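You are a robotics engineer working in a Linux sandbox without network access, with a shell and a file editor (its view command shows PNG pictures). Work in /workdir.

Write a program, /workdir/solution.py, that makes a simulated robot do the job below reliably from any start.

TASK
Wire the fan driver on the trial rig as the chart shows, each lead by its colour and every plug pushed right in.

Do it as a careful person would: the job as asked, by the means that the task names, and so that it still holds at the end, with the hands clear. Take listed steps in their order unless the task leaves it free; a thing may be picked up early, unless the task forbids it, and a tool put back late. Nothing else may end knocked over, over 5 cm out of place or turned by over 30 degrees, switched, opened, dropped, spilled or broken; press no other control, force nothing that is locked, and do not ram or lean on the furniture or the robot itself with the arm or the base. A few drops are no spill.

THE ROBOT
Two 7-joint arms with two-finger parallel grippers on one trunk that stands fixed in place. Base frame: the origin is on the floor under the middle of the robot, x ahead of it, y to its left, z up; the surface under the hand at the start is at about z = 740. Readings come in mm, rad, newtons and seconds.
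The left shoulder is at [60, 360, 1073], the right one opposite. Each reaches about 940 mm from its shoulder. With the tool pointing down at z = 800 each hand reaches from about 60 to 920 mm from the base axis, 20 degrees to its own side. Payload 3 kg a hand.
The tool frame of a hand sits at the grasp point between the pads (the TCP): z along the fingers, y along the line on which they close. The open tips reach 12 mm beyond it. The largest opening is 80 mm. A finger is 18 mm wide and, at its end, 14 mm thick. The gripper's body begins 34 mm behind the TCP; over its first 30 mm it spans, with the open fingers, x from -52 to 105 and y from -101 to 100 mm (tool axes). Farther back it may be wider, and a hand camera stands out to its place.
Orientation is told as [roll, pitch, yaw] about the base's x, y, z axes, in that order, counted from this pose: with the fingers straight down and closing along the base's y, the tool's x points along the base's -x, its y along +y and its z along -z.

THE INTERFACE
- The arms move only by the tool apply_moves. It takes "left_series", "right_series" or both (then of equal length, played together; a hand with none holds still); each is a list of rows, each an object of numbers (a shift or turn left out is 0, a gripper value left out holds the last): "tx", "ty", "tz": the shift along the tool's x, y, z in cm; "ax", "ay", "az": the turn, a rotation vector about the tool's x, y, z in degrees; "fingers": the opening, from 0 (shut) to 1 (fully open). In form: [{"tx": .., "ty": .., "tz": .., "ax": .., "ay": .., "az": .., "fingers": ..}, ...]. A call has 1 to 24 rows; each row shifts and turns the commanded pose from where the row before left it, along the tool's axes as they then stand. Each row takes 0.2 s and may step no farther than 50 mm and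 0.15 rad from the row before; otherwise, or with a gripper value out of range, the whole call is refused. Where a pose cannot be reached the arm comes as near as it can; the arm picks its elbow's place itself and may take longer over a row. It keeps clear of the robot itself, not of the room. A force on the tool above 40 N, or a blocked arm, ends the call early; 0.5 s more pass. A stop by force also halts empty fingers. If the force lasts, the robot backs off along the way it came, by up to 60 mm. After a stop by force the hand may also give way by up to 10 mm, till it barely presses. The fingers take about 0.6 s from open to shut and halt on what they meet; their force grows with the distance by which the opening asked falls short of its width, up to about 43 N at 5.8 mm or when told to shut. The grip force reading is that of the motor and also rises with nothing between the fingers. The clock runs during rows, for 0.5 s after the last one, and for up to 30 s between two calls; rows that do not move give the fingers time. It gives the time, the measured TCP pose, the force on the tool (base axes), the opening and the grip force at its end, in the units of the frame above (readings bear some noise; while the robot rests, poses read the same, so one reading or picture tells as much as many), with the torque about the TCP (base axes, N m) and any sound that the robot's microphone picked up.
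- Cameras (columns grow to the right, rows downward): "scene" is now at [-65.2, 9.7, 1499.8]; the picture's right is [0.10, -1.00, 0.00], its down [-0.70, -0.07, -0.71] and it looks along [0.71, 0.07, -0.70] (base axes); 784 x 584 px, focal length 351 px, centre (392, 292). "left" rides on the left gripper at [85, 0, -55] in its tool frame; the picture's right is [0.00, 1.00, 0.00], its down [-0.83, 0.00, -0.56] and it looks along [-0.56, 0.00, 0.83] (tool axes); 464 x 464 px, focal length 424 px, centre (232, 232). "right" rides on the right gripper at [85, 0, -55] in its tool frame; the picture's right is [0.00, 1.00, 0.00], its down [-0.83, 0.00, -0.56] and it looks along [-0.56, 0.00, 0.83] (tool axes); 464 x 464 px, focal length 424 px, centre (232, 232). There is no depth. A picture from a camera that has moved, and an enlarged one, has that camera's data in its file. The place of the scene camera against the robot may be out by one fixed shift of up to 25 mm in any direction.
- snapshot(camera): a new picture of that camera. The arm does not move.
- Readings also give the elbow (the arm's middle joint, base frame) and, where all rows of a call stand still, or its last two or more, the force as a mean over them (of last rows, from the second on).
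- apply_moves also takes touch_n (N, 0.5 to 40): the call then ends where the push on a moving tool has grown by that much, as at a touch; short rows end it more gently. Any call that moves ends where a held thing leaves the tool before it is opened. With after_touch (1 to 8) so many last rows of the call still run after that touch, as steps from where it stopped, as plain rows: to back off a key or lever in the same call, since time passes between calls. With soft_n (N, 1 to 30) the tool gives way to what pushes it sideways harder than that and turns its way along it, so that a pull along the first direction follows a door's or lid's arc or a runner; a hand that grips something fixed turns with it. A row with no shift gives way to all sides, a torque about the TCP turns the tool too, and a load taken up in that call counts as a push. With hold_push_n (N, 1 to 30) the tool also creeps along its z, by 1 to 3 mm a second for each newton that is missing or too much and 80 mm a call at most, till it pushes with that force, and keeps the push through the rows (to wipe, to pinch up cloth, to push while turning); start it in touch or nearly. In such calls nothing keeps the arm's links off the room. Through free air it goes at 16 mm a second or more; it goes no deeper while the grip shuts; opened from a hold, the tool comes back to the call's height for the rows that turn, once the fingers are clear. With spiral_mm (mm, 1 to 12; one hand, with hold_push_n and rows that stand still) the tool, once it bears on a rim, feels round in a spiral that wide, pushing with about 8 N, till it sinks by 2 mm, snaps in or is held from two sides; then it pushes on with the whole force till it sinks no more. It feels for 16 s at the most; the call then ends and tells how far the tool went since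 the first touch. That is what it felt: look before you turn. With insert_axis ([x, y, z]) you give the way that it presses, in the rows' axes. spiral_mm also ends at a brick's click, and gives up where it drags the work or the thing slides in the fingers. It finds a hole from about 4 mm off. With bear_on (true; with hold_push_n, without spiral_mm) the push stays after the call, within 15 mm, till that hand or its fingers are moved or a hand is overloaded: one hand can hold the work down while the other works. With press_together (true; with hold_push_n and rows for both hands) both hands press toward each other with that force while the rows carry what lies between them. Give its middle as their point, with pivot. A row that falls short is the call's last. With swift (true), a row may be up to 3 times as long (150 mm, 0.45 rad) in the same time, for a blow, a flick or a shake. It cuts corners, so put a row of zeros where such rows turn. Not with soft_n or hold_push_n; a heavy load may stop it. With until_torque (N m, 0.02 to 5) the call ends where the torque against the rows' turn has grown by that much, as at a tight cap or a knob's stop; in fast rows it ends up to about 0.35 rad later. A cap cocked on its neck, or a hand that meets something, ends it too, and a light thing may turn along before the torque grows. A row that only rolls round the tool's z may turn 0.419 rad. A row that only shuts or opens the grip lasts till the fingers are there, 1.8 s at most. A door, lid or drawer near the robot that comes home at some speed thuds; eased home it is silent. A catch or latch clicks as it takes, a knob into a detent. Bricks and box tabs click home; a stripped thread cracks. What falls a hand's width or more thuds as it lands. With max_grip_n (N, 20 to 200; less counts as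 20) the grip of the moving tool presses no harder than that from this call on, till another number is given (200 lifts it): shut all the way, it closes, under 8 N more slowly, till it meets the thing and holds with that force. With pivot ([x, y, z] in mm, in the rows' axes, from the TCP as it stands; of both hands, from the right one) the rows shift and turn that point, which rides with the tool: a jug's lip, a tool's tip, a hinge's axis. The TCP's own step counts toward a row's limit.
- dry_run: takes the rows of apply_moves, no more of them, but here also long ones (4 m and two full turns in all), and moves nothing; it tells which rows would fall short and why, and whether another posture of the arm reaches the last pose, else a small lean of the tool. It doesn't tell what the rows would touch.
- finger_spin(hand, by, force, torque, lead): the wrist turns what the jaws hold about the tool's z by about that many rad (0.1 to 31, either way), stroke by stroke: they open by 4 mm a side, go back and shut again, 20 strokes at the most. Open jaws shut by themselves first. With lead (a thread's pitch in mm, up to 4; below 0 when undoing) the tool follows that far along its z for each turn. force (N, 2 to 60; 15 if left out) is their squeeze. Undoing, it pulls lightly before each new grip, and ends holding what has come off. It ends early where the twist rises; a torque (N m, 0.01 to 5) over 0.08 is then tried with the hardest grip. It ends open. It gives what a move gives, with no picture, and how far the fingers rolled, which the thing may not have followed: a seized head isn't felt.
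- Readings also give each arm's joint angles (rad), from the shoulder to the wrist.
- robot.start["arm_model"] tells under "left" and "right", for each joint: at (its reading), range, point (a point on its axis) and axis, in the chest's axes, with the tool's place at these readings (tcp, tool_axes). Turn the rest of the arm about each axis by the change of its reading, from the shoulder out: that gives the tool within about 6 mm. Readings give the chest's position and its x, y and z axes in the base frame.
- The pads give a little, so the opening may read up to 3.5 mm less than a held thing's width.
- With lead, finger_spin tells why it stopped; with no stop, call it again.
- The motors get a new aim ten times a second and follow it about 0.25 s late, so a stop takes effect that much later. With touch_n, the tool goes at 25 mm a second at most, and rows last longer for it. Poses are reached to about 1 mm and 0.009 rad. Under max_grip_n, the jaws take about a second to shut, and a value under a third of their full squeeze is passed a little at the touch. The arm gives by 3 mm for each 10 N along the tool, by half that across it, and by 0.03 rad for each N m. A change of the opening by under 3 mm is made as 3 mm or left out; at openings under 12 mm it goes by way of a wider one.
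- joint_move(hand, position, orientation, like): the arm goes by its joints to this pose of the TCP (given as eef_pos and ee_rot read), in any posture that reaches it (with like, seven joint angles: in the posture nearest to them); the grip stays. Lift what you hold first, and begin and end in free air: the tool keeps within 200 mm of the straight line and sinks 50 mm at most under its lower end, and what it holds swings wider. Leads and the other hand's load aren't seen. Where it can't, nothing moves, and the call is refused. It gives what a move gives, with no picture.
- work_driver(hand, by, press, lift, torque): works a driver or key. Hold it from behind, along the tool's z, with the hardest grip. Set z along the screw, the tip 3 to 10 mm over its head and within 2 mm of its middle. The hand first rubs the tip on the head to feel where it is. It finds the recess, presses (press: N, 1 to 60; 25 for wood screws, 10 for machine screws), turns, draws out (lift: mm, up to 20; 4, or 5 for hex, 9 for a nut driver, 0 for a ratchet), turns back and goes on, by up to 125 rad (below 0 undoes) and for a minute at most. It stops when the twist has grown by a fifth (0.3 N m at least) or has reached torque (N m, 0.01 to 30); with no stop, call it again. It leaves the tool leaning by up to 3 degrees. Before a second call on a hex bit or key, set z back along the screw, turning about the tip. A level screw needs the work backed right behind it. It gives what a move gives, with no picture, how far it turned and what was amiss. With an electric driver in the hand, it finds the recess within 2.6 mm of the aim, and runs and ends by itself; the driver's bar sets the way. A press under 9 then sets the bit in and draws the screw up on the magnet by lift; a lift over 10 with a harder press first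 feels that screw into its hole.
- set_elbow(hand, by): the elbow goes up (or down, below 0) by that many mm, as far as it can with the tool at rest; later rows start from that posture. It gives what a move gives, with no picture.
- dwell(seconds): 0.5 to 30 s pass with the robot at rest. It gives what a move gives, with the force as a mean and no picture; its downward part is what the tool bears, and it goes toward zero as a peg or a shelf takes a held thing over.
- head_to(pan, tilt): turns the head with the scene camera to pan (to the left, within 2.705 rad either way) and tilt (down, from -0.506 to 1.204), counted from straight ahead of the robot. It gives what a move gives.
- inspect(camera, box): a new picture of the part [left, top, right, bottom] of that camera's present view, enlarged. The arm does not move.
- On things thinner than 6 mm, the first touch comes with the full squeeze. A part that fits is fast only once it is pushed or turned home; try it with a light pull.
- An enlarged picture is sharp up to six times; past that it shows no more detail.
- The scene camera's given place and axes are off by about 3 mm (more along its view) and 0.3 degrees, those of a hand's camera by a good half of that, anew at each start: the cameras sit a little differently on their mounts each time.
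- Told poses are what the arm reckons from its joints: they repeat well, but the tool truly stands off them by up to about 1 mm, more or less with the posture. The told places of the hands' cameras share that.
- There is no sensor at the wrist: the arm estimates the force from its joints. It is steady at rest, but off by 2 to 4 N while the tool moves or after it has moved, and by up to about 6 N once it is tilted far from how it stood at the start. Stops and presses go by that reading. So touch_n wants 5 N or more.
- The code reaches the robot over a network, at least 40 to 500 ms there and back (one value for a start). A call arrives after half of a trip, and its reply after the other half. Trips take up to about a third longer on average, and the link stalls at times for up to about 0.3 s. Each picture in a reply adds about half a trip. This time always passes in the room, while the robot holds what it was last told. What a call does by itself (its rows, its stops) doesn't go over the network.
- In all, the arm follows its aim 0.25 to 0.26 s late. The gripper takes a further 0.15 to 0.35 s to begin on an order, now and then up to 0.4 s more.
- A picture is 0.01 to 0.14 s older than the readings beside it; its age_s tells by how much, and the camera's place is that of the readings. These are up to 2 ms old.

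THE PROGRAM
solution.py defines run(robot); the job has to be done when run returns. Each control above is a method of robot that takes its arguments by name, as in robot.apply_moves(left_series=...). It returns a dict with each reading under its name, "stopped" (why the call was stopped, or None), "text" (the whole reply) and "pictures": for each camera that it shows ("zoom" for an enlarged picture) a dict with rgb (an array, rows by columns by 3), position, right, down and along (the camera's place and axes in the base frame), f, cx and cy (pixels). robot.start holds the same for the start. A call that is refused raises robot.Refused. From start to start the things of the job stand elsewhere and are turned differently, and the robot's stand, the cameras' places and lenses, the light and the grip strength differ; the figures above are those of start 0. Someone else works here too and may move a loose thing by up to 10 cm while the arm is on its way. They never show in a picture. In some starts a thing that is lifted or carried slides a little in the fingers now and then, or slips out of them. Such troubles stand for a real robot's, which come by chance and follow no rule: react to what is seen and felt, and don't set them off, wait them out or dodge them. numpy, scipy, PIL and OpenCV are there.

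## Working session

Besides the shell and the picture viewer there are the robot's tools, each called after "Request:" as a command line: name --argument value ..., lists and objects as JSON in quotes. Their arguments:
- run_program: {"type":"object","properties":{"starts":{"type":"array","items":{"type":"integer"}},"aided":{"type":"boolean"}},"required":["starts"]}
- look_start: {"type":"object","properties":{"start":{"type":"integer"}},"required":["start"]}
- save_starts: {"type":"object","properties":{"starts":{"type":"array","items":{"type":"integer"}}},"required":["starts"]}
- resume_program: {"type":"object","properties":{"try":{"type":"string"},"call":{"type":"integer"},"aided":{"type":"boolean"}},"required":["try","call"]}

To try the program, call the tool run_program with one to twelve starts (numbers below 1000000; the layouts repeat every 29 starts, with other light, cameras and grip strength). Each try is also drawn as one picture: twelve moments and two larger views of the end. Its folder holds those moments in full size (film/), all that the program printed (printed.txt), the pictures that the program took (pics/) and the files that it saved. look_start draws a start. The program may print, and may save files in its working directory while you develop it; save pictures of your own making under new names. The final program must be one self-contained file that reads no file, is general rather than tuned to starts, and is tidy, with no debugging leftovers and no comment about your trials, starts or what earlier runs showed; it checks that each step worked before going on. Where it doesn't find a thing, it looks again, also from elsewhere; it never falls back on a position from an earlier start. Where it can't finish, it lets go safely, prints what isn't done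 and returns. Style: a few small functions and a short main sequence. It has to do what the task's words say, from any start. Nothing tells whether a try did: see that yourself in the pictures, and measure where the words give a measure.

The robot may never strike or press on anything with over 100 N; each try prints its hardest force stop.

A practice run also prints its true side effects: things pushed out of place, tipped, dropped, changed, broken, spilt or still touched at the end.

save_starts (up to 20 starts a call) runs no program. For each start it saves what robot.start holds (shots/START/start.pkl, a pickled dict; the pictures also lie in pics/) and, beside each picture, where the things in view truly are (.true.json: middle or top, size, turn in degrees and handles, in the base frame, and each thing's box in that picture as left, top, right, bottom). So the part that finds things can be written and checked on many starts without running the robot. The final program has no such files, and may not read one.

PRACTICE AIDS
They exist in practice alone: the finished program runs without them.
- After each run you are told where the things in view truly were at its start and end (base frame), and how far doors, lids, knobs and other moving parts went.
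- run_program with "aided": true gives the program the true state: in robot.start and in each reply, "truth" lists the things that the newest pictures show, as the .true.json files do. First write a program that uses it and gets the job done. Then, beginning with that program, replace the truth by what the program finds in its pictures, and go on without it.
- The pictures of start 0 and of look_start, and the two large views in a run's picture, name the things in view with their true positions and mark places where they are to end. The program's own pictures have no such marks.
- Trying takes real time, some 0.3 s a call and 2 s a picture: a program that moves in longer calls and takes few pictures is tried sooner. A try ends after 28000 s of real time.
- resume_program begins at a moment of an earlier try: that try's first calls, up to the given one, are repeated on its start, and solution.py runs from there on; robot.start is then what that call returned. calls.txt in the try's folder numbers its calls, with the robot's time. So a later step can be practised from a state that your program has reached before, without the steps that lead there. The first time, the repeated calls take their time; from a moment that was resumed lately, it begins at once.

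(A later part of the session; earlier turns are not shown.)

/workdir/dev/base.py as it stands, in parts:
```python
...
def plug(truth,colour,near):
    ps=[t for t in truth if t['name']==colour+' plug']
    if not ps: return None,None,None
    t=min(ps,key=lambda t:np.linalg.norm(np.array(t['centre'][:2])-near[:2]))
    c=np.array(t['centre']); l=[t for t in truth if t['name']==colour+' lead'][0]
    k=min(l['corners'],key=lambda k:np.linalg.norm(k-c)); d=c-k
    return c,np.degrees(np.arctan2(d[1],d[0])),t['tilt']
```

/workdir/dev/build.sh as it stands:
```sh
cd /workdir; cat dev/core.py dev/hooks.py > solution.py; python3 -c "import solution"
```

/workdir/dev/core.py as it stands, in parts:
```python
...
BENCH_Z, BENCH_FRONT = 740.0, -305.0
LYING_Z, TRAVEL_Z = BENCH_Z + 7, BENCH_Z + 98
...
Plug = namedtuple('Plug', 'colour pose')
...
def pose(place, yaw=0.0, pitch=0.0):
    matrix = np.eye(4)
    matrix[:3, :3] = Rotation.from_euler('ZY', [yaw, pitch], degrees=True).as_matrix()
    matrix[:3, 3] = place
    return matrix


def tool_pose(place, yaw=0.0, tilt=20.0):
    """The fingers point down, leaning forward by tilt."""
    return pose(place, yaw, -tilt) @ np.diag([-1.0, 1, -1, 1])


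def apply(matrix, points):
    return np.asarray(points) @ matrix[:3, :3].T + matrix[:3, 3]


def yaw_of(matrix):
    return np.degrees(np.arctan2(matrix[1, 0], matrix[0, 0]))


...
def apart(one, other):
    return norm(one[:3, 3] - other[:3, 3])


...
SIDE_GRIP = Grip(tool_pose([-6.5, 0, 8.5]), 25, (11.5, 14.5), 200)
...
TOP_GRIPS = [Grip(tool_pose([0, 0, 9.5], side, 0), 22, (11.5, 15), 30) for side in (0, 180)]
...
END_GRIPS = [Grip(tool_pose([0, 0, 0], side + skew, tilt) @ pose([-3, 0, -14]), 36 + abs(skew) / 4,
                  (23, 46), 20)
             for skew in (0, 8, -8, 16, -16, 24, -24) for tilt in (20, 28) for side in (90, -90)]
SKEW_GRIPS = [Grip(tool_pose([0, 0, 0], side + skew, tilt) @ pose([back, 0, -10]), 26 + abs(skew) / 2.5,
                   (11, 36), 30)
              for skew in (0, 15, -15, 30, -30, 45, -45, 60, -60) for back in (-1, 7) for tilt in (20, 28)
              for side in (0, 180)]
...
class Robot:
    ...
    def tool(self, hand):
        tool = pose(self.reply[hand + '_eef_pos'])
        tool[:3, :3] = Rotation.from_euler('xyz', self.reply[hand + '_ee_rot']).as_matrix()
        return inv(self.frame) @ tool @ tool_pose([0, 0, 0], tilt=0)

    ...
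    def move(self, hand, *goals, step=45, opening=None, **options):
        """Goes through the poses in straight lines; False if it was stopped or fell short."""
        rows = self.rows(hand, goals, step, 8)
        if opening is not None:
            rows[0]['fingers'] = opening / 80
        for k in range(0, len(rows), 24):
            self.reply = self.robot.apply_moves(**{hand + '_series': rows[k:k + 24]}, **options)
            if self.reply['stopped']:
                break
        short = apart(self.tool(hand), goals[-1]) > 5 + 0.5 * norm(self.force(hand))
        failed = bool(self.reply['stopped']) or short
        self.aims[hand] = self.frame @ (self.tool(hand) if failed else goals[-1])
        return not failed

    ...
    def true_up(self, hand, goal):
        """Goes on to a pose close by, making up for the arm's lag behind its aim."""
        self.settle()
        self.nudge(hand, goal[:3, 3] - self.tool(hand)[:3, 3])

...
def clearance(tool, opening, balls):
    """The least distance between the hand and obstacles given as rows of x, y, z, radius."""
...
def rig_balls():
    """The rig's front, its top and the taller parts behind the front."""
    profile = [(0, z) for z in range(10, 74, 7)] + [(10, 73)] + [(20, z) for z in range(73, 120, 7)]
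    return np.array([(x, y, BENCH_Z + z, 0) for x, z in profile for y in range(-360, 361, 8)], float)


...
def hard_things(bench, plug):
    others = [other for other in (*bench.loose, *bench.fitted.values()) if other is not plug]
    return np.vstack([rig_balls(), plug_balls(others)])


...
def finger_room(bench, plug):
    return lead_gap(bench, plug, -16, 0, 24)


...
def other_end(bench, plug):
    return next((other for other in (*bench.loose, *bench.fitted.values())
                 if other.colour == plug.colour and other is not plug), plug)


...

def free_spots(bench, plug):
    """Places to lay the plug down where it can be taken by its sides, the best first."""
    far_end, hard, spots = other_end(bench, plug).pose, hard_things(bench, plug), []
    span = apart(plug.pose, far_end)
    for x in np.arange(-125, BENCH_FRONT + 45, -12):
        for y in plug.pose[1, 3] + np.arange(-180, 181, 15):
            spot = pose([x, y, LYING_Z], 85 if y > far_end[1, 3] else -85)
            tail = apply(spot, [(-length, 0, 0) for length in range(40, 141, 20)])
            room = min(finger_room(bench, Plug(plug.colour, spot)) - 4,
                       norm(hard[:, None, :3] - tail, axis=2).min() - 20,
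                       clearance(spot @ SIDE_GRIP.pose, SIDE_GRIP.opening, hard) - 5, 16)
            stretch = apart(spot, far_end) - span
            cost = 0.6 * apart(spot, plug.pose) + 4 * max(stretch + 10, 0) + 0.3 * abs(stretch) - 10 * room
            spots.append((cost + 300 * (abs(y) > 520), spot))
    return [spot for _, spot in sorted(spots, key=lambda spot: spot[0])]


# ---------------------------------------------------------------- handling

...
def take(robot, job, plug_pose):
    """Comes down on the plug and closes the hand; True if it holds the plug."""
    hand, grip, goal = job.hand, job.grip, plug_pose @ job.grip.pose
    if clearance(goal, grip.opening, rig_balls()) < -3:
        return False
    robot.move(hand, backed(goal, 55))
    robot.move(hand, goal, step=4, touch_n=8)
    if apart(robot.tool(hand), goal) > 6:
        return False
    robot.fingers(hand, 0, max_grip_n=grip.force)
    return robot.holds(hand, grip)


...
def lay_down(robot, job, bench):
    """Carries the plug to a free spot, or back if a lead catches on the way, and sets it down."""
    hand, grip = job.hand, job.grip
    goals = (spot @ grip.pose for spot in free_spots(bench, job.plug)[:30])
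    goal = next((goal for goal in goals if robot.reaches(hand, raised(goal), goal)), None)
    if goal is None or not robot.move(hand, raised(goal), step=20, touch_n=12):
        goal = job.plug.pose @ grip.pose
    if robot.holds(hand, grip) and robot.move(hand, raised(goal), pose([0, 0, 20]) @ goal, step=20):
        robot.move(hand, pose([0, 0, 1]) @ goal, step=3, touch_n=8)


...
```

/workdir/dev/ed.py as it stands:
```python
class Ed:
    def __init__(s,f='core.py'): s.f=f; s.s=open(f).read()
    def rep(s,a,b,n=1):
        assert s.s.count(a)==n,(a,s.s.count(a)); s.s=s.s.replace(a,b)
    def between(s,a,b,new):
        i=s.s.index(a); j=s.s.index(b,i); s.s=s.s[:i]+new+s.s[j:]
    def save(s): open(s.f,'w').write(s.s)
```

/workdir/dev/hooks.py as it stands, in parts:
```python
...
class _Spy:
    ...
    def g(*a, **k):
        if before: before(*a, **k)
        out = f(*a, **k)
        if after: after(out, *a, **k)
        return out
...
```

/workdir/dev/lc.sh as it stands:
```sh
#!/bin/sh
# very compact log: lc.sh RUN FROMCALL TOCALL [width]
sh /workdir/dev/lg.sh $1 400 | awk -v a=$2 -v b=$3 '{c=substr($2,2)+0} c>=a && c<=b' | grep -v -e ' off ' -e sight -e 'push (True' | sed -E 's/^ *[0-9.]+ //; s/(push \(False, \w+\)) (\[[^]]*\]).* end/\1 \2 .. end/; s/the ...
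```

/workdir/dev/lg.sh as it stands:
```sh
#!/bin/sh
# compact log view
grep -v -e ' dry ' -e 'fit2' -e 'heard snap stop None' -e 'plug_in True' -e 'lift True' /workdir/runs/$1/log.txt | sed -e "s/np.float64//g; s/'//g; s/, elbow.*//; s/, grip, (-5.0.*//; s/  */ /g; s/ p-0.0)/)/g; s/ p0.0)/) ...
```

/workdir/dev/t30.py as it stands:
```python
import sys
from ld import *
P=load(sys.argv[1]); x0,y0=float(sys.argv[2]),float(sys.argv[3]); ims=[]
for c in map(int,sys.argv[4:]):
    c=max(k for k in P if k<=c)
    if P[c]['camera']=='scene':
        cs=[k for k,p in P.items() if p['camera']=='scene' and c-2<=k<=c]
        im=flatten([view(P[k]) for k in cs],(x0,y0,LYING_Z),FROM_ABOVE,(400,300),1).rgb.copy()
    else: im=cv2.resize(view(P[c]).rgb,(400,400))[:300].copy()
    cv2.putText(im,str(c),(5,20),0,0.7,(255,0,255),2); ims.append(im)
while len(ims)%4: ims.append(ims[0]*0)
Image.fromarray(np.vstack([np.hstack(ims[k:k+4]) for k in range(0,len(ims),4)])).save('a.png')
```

```bash
cd /workdir; for s in 0 3 5 7 9; do echo == $s; sh dev/lg.sh 023_start$s 420 | grep -B3 -A2 -e 'passed its limit' -e 'take False' -e 'push (False' -e 'plug_in False' -e thud -e PIN | sed -E 's/^ *[0-9.]+ //; s/apply_moves heard None stop stopped in//; s/the force on the tool changed by as much as was asked.*/touch/; s/the force on the tool passed its limit at ([0-9]+ N).*/LIMIT \1/' | cut -c1-330 | grep -v SURVEY; sh dev/lg.sh 023_start$s | tail -2 | head -1; done
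```

```text
== 0
c45 JOB (right, red, (-92.5 -257.3 y-93), socket, None, END0, room 3)
c48 close (-91.6 -257.4 y-93) true [ -91.9 -257. 747. ] t90
c51 take True gap 26.2 z 763.2
c56 !!  row 7 (right hand): LIMIT 40 N
c56 laid (-219.8 -242.4 748.7 y-85 p0.1) gap 26.2
--
c204 sight [ 1.1 -0.4 -0.8]
c204 held (0.0 -1.6 -1.7 y-0 p-0.4) score 0.98 true [ -56.1 -109.9 830. ] t90 vs [ -54. -111.5 828.8]
c209 off left [-2.4 -0.8 0.6] ang 0.2 F [-0.6 0.4 0.2]
c226 push (False, False) [-35. -79.6 783.2] -31.3/1,1,0 -28.8/1,0,-1 -26.6/4,1,1 -26.6/13,2,2 -26.6/21,3,3 -25.9/25,4,2 -25.9/27,2,0 -25.8/26,1,1 -25.3/28,2,-1 -25.2/28,-1,-2 -24.2/27,-1,0 -24.0/29,1,-1 -23.9/26,-1,-1 -23.0/27,1,-2 -23.0/26,-1,-4 -21.8/28,0,-2 -22.6/-0,0,-2 end [-22.6 -77.6 783.4]
c227 off left [-2.3 -1.1 1.2] ang 0.2 F [0.7 0.6 0.5]
c228 off left [-2.4 -0.5 0.9] ang 0.5 F [-0. 0.1 -0.7]
c231 off left [-2.8 -0.9 1.3] ang 0.3 F [ 0.1 2.3 -0.4]
c233 sight [ 1.1 -0.6 -0.9]
c233 held (0.0 -1.6 -2.4 y-0 p-26.5) score 0.93 true [ -60.1 -109.9 831. ] t113 vs [ -54.4 -111.5 828.3]
c233 plug_in False
c236 off left [-2.4 -0.5 1.5] ang 0.4 F [-0.9 0.7 2.2]
c237 !!  row 7 (left hand): touch
 689.9 c507 SURVEY | in 0:-0.5,0.2 1:-0.4,0.0 2:-0.5,-0.2 3:0.0,0.1 4:-0.5,0.2 5:-0.2,-0.0 6:-0.2,0.0 7:-0.6,-0.1
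== 3
c436 close (-116.7 93.2 y129) true [-116.9 91.4 748. ] t83
c437 off left [-2.2 -1. 1.1] ang 0.5 F [ 0. -2.1 -0.1]
c438 off left [-1.4 -1.5 1.7] ang 0.6 F [ 0.1 -2.7 -0.5]
c439 take False gap 0.0 z 764.4
c441 off left [-2.8 -1.2 2.1] ang 0.0 F [ 0.1 -2.4 -1.5]
 654.6 c519 SURVEY | in 0:-0.2,0.5 1:-0.5,0.0 2:0.1,-0.5 3:0.2,-0.2 4:-0.2,0.0 5:-0.3,0.1 6:-0.4,0.0 7:-0.3,-0.0
== 5
c45 JOB (right, red, (-35.5 -231.3 y-57), socket, None, END18, room 14)
c48 close (-36.0 -233.6 y-57) true [ -33.3 -231.5 747. ] t90
c51 take False gap 0.0 z 761.3
c58 JOB (right, blue, (-90.5 -243.8 y-91), socket, None, END0, room 18)
--
c80 close (-29.8 -240.9 y-46) true [ -27.3 -238.5 747. ] t90
c82 !!  row 14 (right hand): touch
c82 off right [-0.6 0.5 4. ] ang 0.3 F [-1.6 0.9 2.2]
c83 !!  row 1 (right hand): LIMIT 40 N
c83 take False gap 0.0 z 760.4
c86 off right [2.7 1.2 0.8] ang 0.3 F [-1.5 0.5 1.1]
 505.1 c393 SURVEY | in 0:-0.5,0.0 1:-0.5,0.1 2:-0.3,-0.4 3:-0.0,-0.0 4:-0.2,0.0 5:-0.4,0.0 6:-0.0,0.3 7:-0.5,0.2
== 7
c318 held (0.0 0.3 -3.0 y0 p0.5) score 1.08 true [-51.1 51.6 830. ] t90 vs [-53. 51.3 831. ]
c319 off left [-1.2 -2.2 4.6] ang 0.5 F [-0. 0.4 -0.5]
c321 off left [-2.2 -2.6 4.8] ang 0.5 F [-1. 0.9 0.9]
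c334 push (False, True) [-36.6 80.3 785.9] -33.9/1,2,0 -32.1/4,2,-0 -29.6/8,1,1 -28.6/13,2,0 -27.3/17,1,-1 -25.5/20,1,-0 -22.9/22,2,1 -21.2/23,-0,2 -19.4/24,1,0 -16.8/24,1,0 -16.8/5,-0,-4 end [-16.8 80.5 783. ]
c334 PRESS
c346 !! apply_moves heard snap stop stopped in row 1 (left hand): the held thing left the tool; the commanded pose is now the measured one
c347 push (False, False) [-50.2 81.2 780.7] -46.9/-1,0,0 -44.6/2,1,0 -44.1/9,2,2 -43.9/16,2,1 -43.6/26,1,3 -42.4/23,-1,2 -40.6/4,-0,2* -40.6/4,-0,2 end [-40.6 80.4 784.8]
c356 JOB (left, red, (-207.3 95.0 y119), socket, None, END1, room -4)
 507.8 c416 SURVEY | in 0:-0.1,0.8 1:-0.3,0.0 2:-0.5,-0.7 3:0.2,-0.0 4:0.1,0.1 5:0.0,0.0 6:0.4,0.2 7:-0.1,0.4
== 9
c327 off right [0.4 0.6 2.4] ang 0.7 F [-0.1 0.6 -0.3]
c340 push (True, True) [-34.9 -82.9 784.4] -32.4/1,2,0 -29.2/2,1,0 -27.4/7,1,1 -26.0/11,-1,1 -24.9/16,-1,3 -22.0/16,3,1 -20.4/22,-1,-0* -20.4/25,0,0 -20.4/2,5,-4 end [-20.4 -83.2 785.1]
c349 JOB (right, red, (-110.8 -111.5 y-89), socket, None, PIN1, room -8 COVERED)
c352 close (-112.1 -113.2 y-88) true [-110.9 -112.9 747. ] t90
c353 off right [-0. -0.1 2.5] ang 0.2 F [-0.3 1.1 0.6]
 606.8 c478 SURVEY | in 0:-0.2,-0.0 1:-0.3,0.4 2:-0.1,-0.1 3:-0.1,-0.0 4:-0.1,0.5 5:-0.0,0.3 6:0.0,0.0 7:-1.1,0.6
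```

```bash
cd /workdir; python3 - <<'EOF'
import glob,re,numpy as np
rows=[]
for f in sorted(glob.glob('runs/02[13]_*/log.txt'))+sorted(glob.glob('runs/019_*/log.txt')):
    L=open(f).read().split('\n')
    for i,l in enumerate(L):
        m=re.search(r'c(\d+) +off (\w+) \[([^]]*)\] ang ([\d.]+) F \[([^]]*)\]',l)
        if m and '!!' not in L[i-1]:
            e=np.array(m.group(3).split(),float); F=np.array(m.group(5).split(),float)
            rows.append((np.linalg.norm(e),np.linalg.norm(F),f[5:16],m.group(1),m.group(2),e,m.group(4)))
rows.sort(key=lambda r:-r[0])
print(len(rows), np.histogram([r[0] for r in rows],[2,3,4,5,6,7,10,20,1000])[0])
for r in rows[:32]: print('%.1f F%.1f'%r[:2],*r[2:])
EOF
sh dev/lc.sh 023_start5 20 125 150; cd dev; python3 t30.py 023_start5 -100 -230 44 48 57 77 80 90 94 110
```

```text
639 [295 253  65  15   2   0   5   1]
396.1 F1.9 023_start3/ 204 left [ 133.2 -357.  -108.3] 82.5
18.0 F33.8 019_start22 427 right [-1.9 13.4 11.8] 1.9
12.9 F27.5 019_start22 425 right [-1.2  8.6  9.6] 1.7
11.6 F29.8 019_start22 420 right [-2.4  8.8  7.2] 1.0
10.8 F24.8 019_start22 423 right [-1.7  6.5  8.4] 1.0
10.6 F3.1 019_start22 455 right [ 1.  -9.5  4.7] 0.7
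6.3 F24.5 019_start22 439 right [-2.6  5.3  2.1] 0.7
6.0 F2.0 019_start22 794 left [-1.9 -0.1 -5.7] 0.4
5.9 F4.0 019_start22 581 left [-4.6  0.  -3.7] 0.7
5.9 F1.6 023_start7/ 321 left [-2.2 -2.6  4.8] 0.5
5.7 F2.6 023_start7/ 312 left [-1.4 -2.4  5. ] 0.1
5.4 F2.1 023_start7/ 316 left [-1.5 -2.   4.8] 0.3
5.4 F1.4 019_start22 588 left [-4.4 -0.2 -3.1] 0.7
5.3 F3.8 023_start7/ 313 left [-1.4 -1.9  4.8] 0.5
5.3 F2.8 023_start7/ 310 left [-1.3 -2.6  4.4] 0.4
5.2 F0.7 019_start22 578 left [-4.6 -0.8 -2.4] 0.7
5.2 F0.6 023_start7/ 319 left [-1.2 -2.2  4.6] 0.5
5.2 F2.1 019_start22 595 left [ 0.5  2.  -4.8] 0.6
5.2 F1.2 021_start19 370 left [ 2.   3.1 -3.6] 0.7
5.1 F1.8 019_start22 628 left [ 0.3  1.5 -4.9] 0.3
5.1 F0.9 019_start22 577 left [-4.6 -0.4 -2.2] 0.7
5.0 F1.0 021_start19 357 left [ 2.4  2.6 -3.6] 0.5
5.0 F1.9 023_start7/ 309 left [-1.5 -1.9  4.4] 0.4
5.0 F3.7 023_start5/ 353 right [-4.3 -0.7 -2.4] 0.1
4.9 F1.8 019_start24 112 right [ 0.9 -2.6 -4.1] 0.5
4.9 F0.8 019_start22 591 left [-4.5 -0.1 -2. ] 0.5
4.8 F5.0 023_start5/ 350 right [-4.3 -0.6 -2.1] 0.6
4.8 F2.1 021_start19 379 left [ 2.   3.2 -3. ] 0.6
4.8 F1.6 019_start16 106 right [-3.5  0.6 -3.2] 0.4
4.8 F2.7 019_start16 95 right [-2.4 -1.  -4. ] 0.3
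4.8 F2.4 021_start19 376 left [ 3.1  2.8 -2.3] 0.7
4.8 F2.3 019_start22 543 left [-3.6  0.8 -3. ] 0.6
c21 RIG True (758.0 99.4 0.0 y-0) shift [-9.2 -7. -6.3]
c22 CHART (red, green, yellow, red, blue, green, blue, yellow)
c25 SURVEY r(-28 -242 y-79) r(-118 261 y100) y(-272 -440 y-100) y(-161 150 y79) g(-205 -294 y-84) g(-273 202 y97) b(-72 174 y93) b(-92 -257 y-93) 
c26 JOB (left, blue, (-72.2 174.4 y93) None, END1, room 9)
c37 laid (-220.5 144.7 749.3 y85 p0.1) gap 26.1
c44 SURVEY r(-119 261 y100) r(-35 -231 y-57) y(-272 -440 y-100) y(-161 150 y79) g(-205 -294 y-84) g(-273 202 y97) b(-91 -241 y-90) b(-224 146 y90) 
c45 JOB (right, red, (-35.5 -231.3 y-57) None, END18, room 14)
c51 take False gap 0.0 z 761.3
c57 SURVEY r(-119 256 y91) r(-26 -238 y-57) y(-161 150 y79) y(-273 -441 y-101) g(-205 -294 y-84) g(-273 202 y97) b(-91 -244 y-91) b(-224 149 y103) 
c58 JOB (right, blue, (-90.5 -243.8 y-91) None, END0, room 18)
c69 laid (-124.8 -243.6 748.4 y-85) gap 26.1
c75 SURVEY r(-118 247 y94) r(-29 -239 y-48) y(-272 -440 y-100) y(-161 150 y79) g(-205 -294 y-84) g(-273 202 y98) b(-123 -243 y-86) b(-225 156 y124) 
c77 JOB (right, red, (-29.2 -239.2 y-48) None, SKEW44, room 40)
c82 !!  row 14 (right hand): touch
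c83 !!  row 1 (right hand): LIMIT 40 N
c83 take False gap 0.0 z 760.4
c90 SURVEY r(-119 226 y88) r(-19 -237 y-29) y(-272 -440 y-100) y(-161 150 y79) g(-273 202 y97) g(-205 -294 y-84) b(-123 -244 y-90) b(-225 158 y125) 
c91 JOB (left, yellow, (-161.5 149.8 y79) 2, insert, room 10)
c104 held (-0.0 -0.4 -0.3 y0 p-0.1) score 1.06 true [-51.2 52.4 830. ] t90 vs [-51.6 52.8 830. ]
c123 SURVEY r(-119 226 y89) r(-20 -237 y-30) y(-264 -399 y-101) g(-205 -294 y-84) g(-273 202 y97) b(-124 -244 y-92) b(-232 165 y119) 
c124 JOB (left, blue, (-231.8 165.2 y119) 4, insert, room 11)
```

View /workdir/dev/a.png

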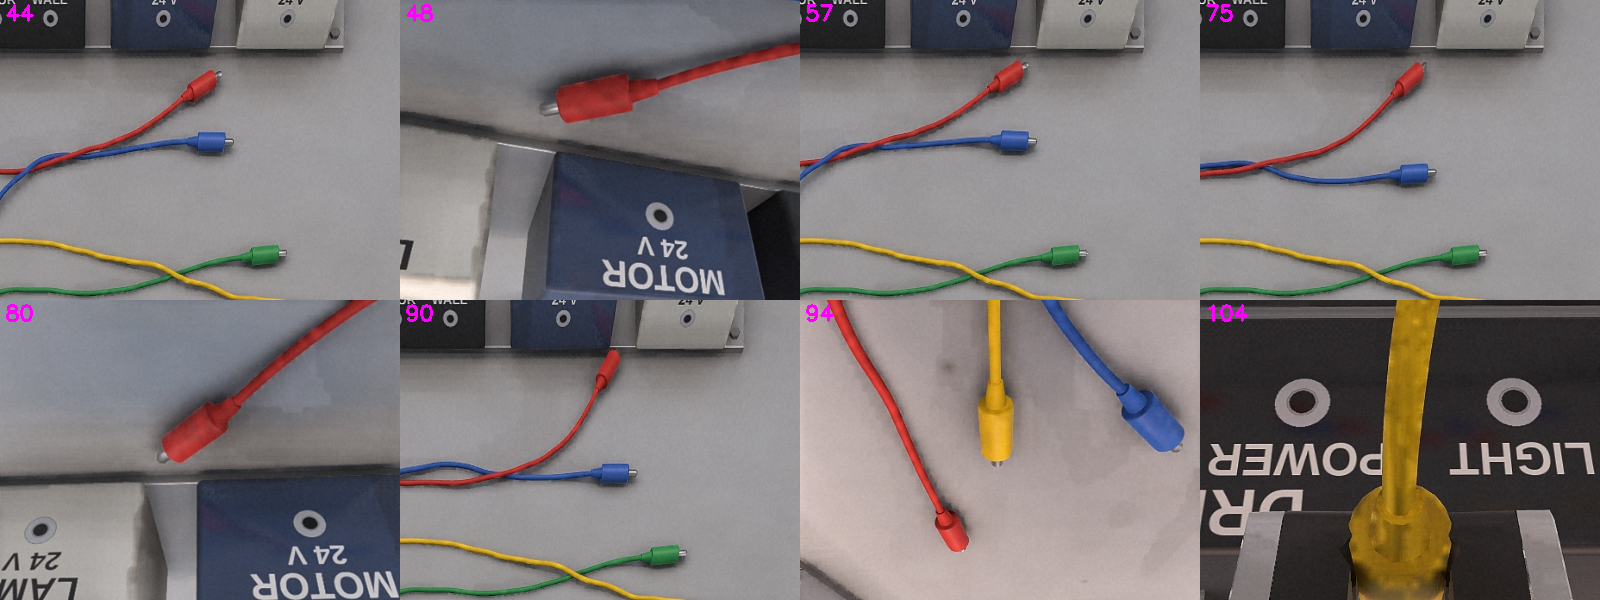

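```bash
cd /workdir; sh dev/lc.sh 023_start5 125 999 110 | grep -e JOB -e SURVEY -e laid| cut -c1-100 | head -12;  sh dev/lc.sh 023_start3 150 240 170; cd dev; cat > t34.py <<'EOF'
from ld import *
rb=rig_balls(); rb=rb[abs(rb[:,1])<200]
G=[('T',TOP_GRIPS),('E',END_GRIPS),('S',SKEW_GRIPS)]
print('     '+' '.join('%4d'%y for y in range(0,181,10)))
for x in (-10,-15,-20,-25,-30,-35,-40,-45,-50,-60,-70,-80,-100):
    out=[]
    for yaw in range(0,181,10):
        p=pose([x,0,LYING_Z],yaw); r='   -'
        for n,gs in G:
            ok=[k for k,g in enumerate(gs) if abs(yaw_of(p@g.pose@tool_pose([0,0,0],tilt=0)))<115 and clearance(p@g.pose,g.opening,rb)>2]
            if ok: r='%4s'%(n+str(ok[0])); break
        out.append(r)
    print('%4d'%x,' '.join(out))
EOF
python3 t34.py
```

```text
c158 SURVEY r(-119 226 y88) r(-19 -237 y-31) y(-264 -399 y-101) g(-205 -294 y-84) g(-273 202 y97) b(
c159 JOB (right, green, (-204.7 -293.8 y-84) 5, insert, room 6)
c193 SURVEY r(-119 226 y88) r(-19 -237 y-31) y(-263 -398 y-98) g(-275 200 y99) b(-129 -250 y-101) 
c194 JOB (left, red, (-118.7 226.1 y88) 0, insert, room 99)
c227 SURVEY r(-115 -125 y-68) y(-263 -399 y-99) g(-275 200 y99) b(-126 -226 y-87) 
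c228 JOB (left, green, (-274.5 200.0 y99) 1, insert, room 78)
c262 SURVEY r(-115 -124 y-68) y(-263 -399 y-99) b(-125 -226 y-88) 
c263 JOB (right, yellow, (-262.8 -398.6 y-99) 7, insert, room 99)
c297 SURVEY r(-115 -125 y-68) b(-125 -226 y-90) 
c298 JOB (right, blue, (-125.1 -226.2 y-90) 6, insert, room 15)
c337 SURVEY r(-101 -137 y-44) 
c340 JOB (right, red, (-100.7 -136.6 y-44) None, END2, room -7)
c150 JOB (right, yellow, (-233.2 -225.7 y-101) 7, insert, room 57)
c169 held (-0.0 1.1 -0.1 y-0 p0.7) score 1.08 true [ -58.2 -351.3 829. ] t90 vs [ -52. -350.9 829.1]
c189 SURVEY r(-166 0 y-112) y(-157 190 y83) g(-127 -147 y-110) b(-163 282 y89) b(-169 -149 y-93) 
c190 JOB (left, red, (-166.3 0.2 y-112) None, TOP0, room -8)
c201 laid (-126.8 121.3 748.2 y85 p-0.2) gap 12.9
c208 SURVEY r(-124 129 y132) y(-157 191 y80) g(-111 -144 y-89) b(-163 283 y89) b(-168 -148 y-91) 
c209 JOB (left, blue, (-162.6 282.8 y89) 4, insert, room 54)
c222 held (-0.0 0.7 0.4 y-0 p1.0) score 1.01 true [-53.3 -56.3 829. ] t90 vs [-54.2 -55.1 829. ]
        0   10   20   30   40   50   60   70   80   90  100  110  120  130  140  150  160  170  180
 -10    -    -    -    -    -    -    -    -    -    -    -    -    -    -    -    -    -    -    -
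 -15    -    -    -    -    -    -  E23  E15   E7   E3  E11  E19  E27    -    -    -    -    -    -
 -20   S2  S22  S22  S34  S54  S54  E23  E15   E3   E3   E3  E19  E27  S47  S47  S27  S15  S15   S3
 -25   S2   S2  S18  S22  S34  S50  E15   E7   E3   E3   E3  E11  E19  S43  S27  S15  S11   S3   S3
 -30   S2   S2   S6  S18  S34  E23  E15   E7   E1   E1   E1  E11  E19  E27  S27  S11   S7   S3   S3
 -35   S0   S2   S2  S18  S34  E23  E13   E3   E1   E1   E1   E3  E17  E27  S27  S11   S3   S3   S1
 -40   S0   S0   S0  S16  S22  E15   E7   E3   E1   E1   E1   E3  E11  E19  S15   S9   S1   S1   S1
 -45   S0   S0   S0   S6  E23  E15   E5   E1   E1   E1   E1   E1   E9  E19  E27   S7   S1   S1   S1
 -50   S0   S0   S0   S6  E23  E13   E5   E1   E1   E1   E1   E1   E9  E17  E27   S7   S1   S1   S1
 -60   T0   T0   T0  E23  E15   E5   E1   E1   E1   E1   E1   E1   E1   E9  E19  E27   T1   T1   T1
 -70   T0   T0   T0   T0   E7   E3   E1   E1   E1   E1   E1   E1   E1   E3  E11   T1   T1   T1   T1
 -80   T0   T0   T0   T0   E3   E1   E1   E1   E1   E1   E1   E1   E1   E1   E3   T1   T1   T1   T1
-100   T0   T0   T0   T0   T0   T0   T0   E1   E1   E1   E1   E1   T1   T1   T1   T1   T1   T1   T1
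```

```bash
cd /workdir; sh dev/lg.sh 023_start3 200 | awk '{c=substr($2,2)+0} c>=189&&c<=208' | sed -E 's/^ *[0-9.]+ //'; sh dev/lc.sh 023_start3 0 999 110 | grep -e JOB -e laid | sed -E 's/JOB \((left|right), /\1 /' | cut -c1-70; python3 - <<'EOF'
import glob,re
out=[]
for f in sorted(glob.glob('runs/02[13]_*/log.txt'))+sorted(glob.glob('runs/019_*/log.txt')):
    t=open(f).read().split('JOB')[1:]
    for j in t:
        m=re.search(r' (END|SKEW)(\d+)',j.split('\n')[0]); k=re.search(r'take (\w+) gap ([\d.]+) z ([\d.]+)',j)
        if m and k: out.append((float(k.group(3)),k.group(1)[0],m.group(1)[0]+m.group(2),'t'*('!!' in j[:j.index('take ')]), 'L'*('lift False' in j)))
print(' '.join('%.1f%s-%s%s%s'%o for o in sorted(out)))
EOF
```

```text
c189 SURVEY r(-166 0 y-112) y(-157 190 y83) g(-127 -147 y-110) b(-163 282 y89) b(-169 -149 y-93) | in 1:-0.4,0.3 3:0.2,0.0 7:-0.3,-0.0
c190 JOB (left, red, (-166.3 0.2 y-112), socket, None, TOP0, room -8)
c193 close (-172.8 -4.4 y-119) true [-172.5 -1.8 750. ] t100
c196 take True gap 12.9 z 756.3
c201 laid (-126.8 121.3 748.2 y85 p-0.2) gap 12.9
c204 off left [ 133.2 -357. -108.3] ang 82.5 F [-0.3 -1.9 -0.2]
c208 SURVEY r(-124 129 y132) y(-157 191 y80) g(-111 -144 y-89) b(-163 283 y89) b(-168 -148 y-91) | in 1:-0.4,0.3 3:0.2,-0.1 7:-0.2,-0.1
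c26 right green, (-69.7 -143.4 y-89) None, END0, room -8)
c37 laid (-126.1 -128.3 751.2 y-85) gap 26.2
c44 left green, (-62.1 354.5 y90) None, END1, room 30)
c55 laid (-208.8 338.9 749.2 y85) gap 26.2
c63 right red, (-94.9 -359.1 y-92) None, END0, room 99)
c74 laid (-126.6 -344.8 751.0 y-85) gap 26.2
c81 left green, (-203.8 344.3 y87) 1, insert, room 27)
c116 right red, (-131.7 -345.8 y-94) 3, insert, room 83)
c150 right yellow, (-233.2 -225.7 y-101) 7, insert, room 57)
c190 left red, (-166.3 0.2 y-112) None, TOP0, room -8)
c201 laid (-126.8 121.3 748.2 y85 p-0.2) gap 12.9
c209 left blue, (-162.6 282.8 y89) 4, insert, room 54)
c243 right green, (-111.1 -146.5 y-83) 5, insert, room 23)
c279 right blue, (-163.6 -179.9 y-89) None, TOP0, room -6)
c290 laid (-123.6 -194.5 747.7 y-85) gap 12.6
c298 right blue, (-121.7 -191.8 y-61) 6, insert, room 22)
c333 left yellow, (-157.4 190.5 y82) None, TOP0, room -6)
c344 laid (-210.1 160.5 746.9 y85 p-0.2) gap 12.8
c354 left yellow, (-205.8 162.5 y83) 2, insert, room 20)
c391 left red, (-124.1 129.4 y132) None, END1, room 19)
c402 laid (-126.0 98.5 748.6 y85 p0.2) gap 26.2
c411 left red, (-114.0 103.2 y126) None, END3, room 26)
c422 laid (-126.1 86.9 748.6 y85) gap 26.2
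c433 left red, (-111.4 92.3 y128) None, END5, room 26)
c446 left red, (-106.0 102.7 y126) None, TOP1, room 31)
c457 laid (-126.2 86.0 750.6 y85 p0.4) gap 12.8
c467 left red, (-117.9 94.8 y127) None, END1, room 23)
c478 laid (-126.5 93.4 750.8 y85 p0.4) gap 26.2
c485 left red, (-118.5 97.5 y117) 0, insert, room 22)
c519 JOB None
760.3T-E2 760.4F-S44t 761.2T-E1 761.3F-E18 761.6T-E5 762.1T-E0 762.1T-E0 762.1T-E0 762.1T-E3 762.2T-E1 762.3T-E0 762.3T-E0 762.5T-E0 762.5T-E1 762.6T-E0 762.6T-E0 762.7T-E0 762.7T-E1 762.9T-E1 763.0T-E0 763.0T-E0 763.0T-E1 763.0T-E1 763.0T-E2 763.1T-E1 763.1T-E1 763.1T-E1 763.2T-E0 763.2T-E0 763.2T-E0 763.2T-E0 763.2T-E1 763.2T-E1 763.3T-E0 763.4T-E0 763.4T-E1 763.5T-E0 763.5T-E0 763.5T-E1 763.5T-E1 763.5T-E1 763.6T-E0 763.6T-E1 763.6T-E1 763.7F-E1 763.7T-E0 763.7T-E0t 763.7T-E1 763.9T-E0 764.0T-E0 764.0T-E0 764.0T-E1 764.0T-E1 764.1T-E0 764.2T-E0 764.3T-E1 764.4F-E5 764.4T-E2 764.6T-E0 765.4T-E0t 765.4T-E0t
```

```bash
cd /workdir/dev; cat > e34.py <<'EOF'
from ed import Ed
e=Ed('core.py')
e.rep("goals[-1]) > 5 + 0.5 * norm","goals[-1]) > 8 + 0.5 * norm")
e.rep('''    robot.move(hand, goal, step=4, touch_n=8)
    if apart(robot.tool(hand), goal) > 6:
        return False
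''','''    if robot.move(hand, goal, step=4, touch_n=8):
        robot.true_up(hand, goal)
    if apart(robot.tool(hand), goal) > 6:
        return False
''')
e.rep("robot.move(hand, pose([0, 0, 1]) @ goal, step=3, touch_n=8)","robot.move(hand, pose([0, 0, 2]) @ goal, step=3, touch_n=8)")
e.between('def free_spots(','# ---------------------------------------------------------------- handling','''def free_spots(bench, plug):
    """Places to lay the plug down where it can be taken by its sides, the best first."""
    far_end, hard, spots = other_end(bench, plug).pose, hard_things(bench, plug), []
    for x, dy in product(np.arange(-140, BENCH_FRONT + 45, -12), np.arange(-180, 181, 15)):
        y = plug.pose[1, 3] + dy
        spot = pose([x, y, LYING_Z], 85 if y > far_end[1, 3] else -85)
        tail = apply(spot, [(-length, 0, 0) for length in range(40, 141, 20)])
        room = min(finger_room(bench, Plug(plug.colour, spot)) - 4,
                   norm(hard[:, None, :3] - tail, axis=2).min() - 20,
                   clearance(spot @ SIDE_GRIP.pose, SIDE_GRIP.opening, hard) - 5, 16)
        stretch = apart(spot, far_end) - apart(plug.pose, far_end)
        effort = 0.6 * apart(spot, plug.pose) + 1.5 * abs(yaw_of(inv(spot) @ plug.pose))
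        cost = effort + 4 * max(stretch + 10, 0) + 0.3 * abs(stretch) - 10 * room + 300 * (abs(y) > 520)
        spots.append((cost, spot))
    return [spot for _, spot in sorted(spots, key=lambda spot: spot[0])]


''')
e.save()
EOF
python3 e34.py; cd ..; sh dev/build.sh; python3 -c "import solution"; wc -l dev/core.py
```

```text
820 dev/core.py
```

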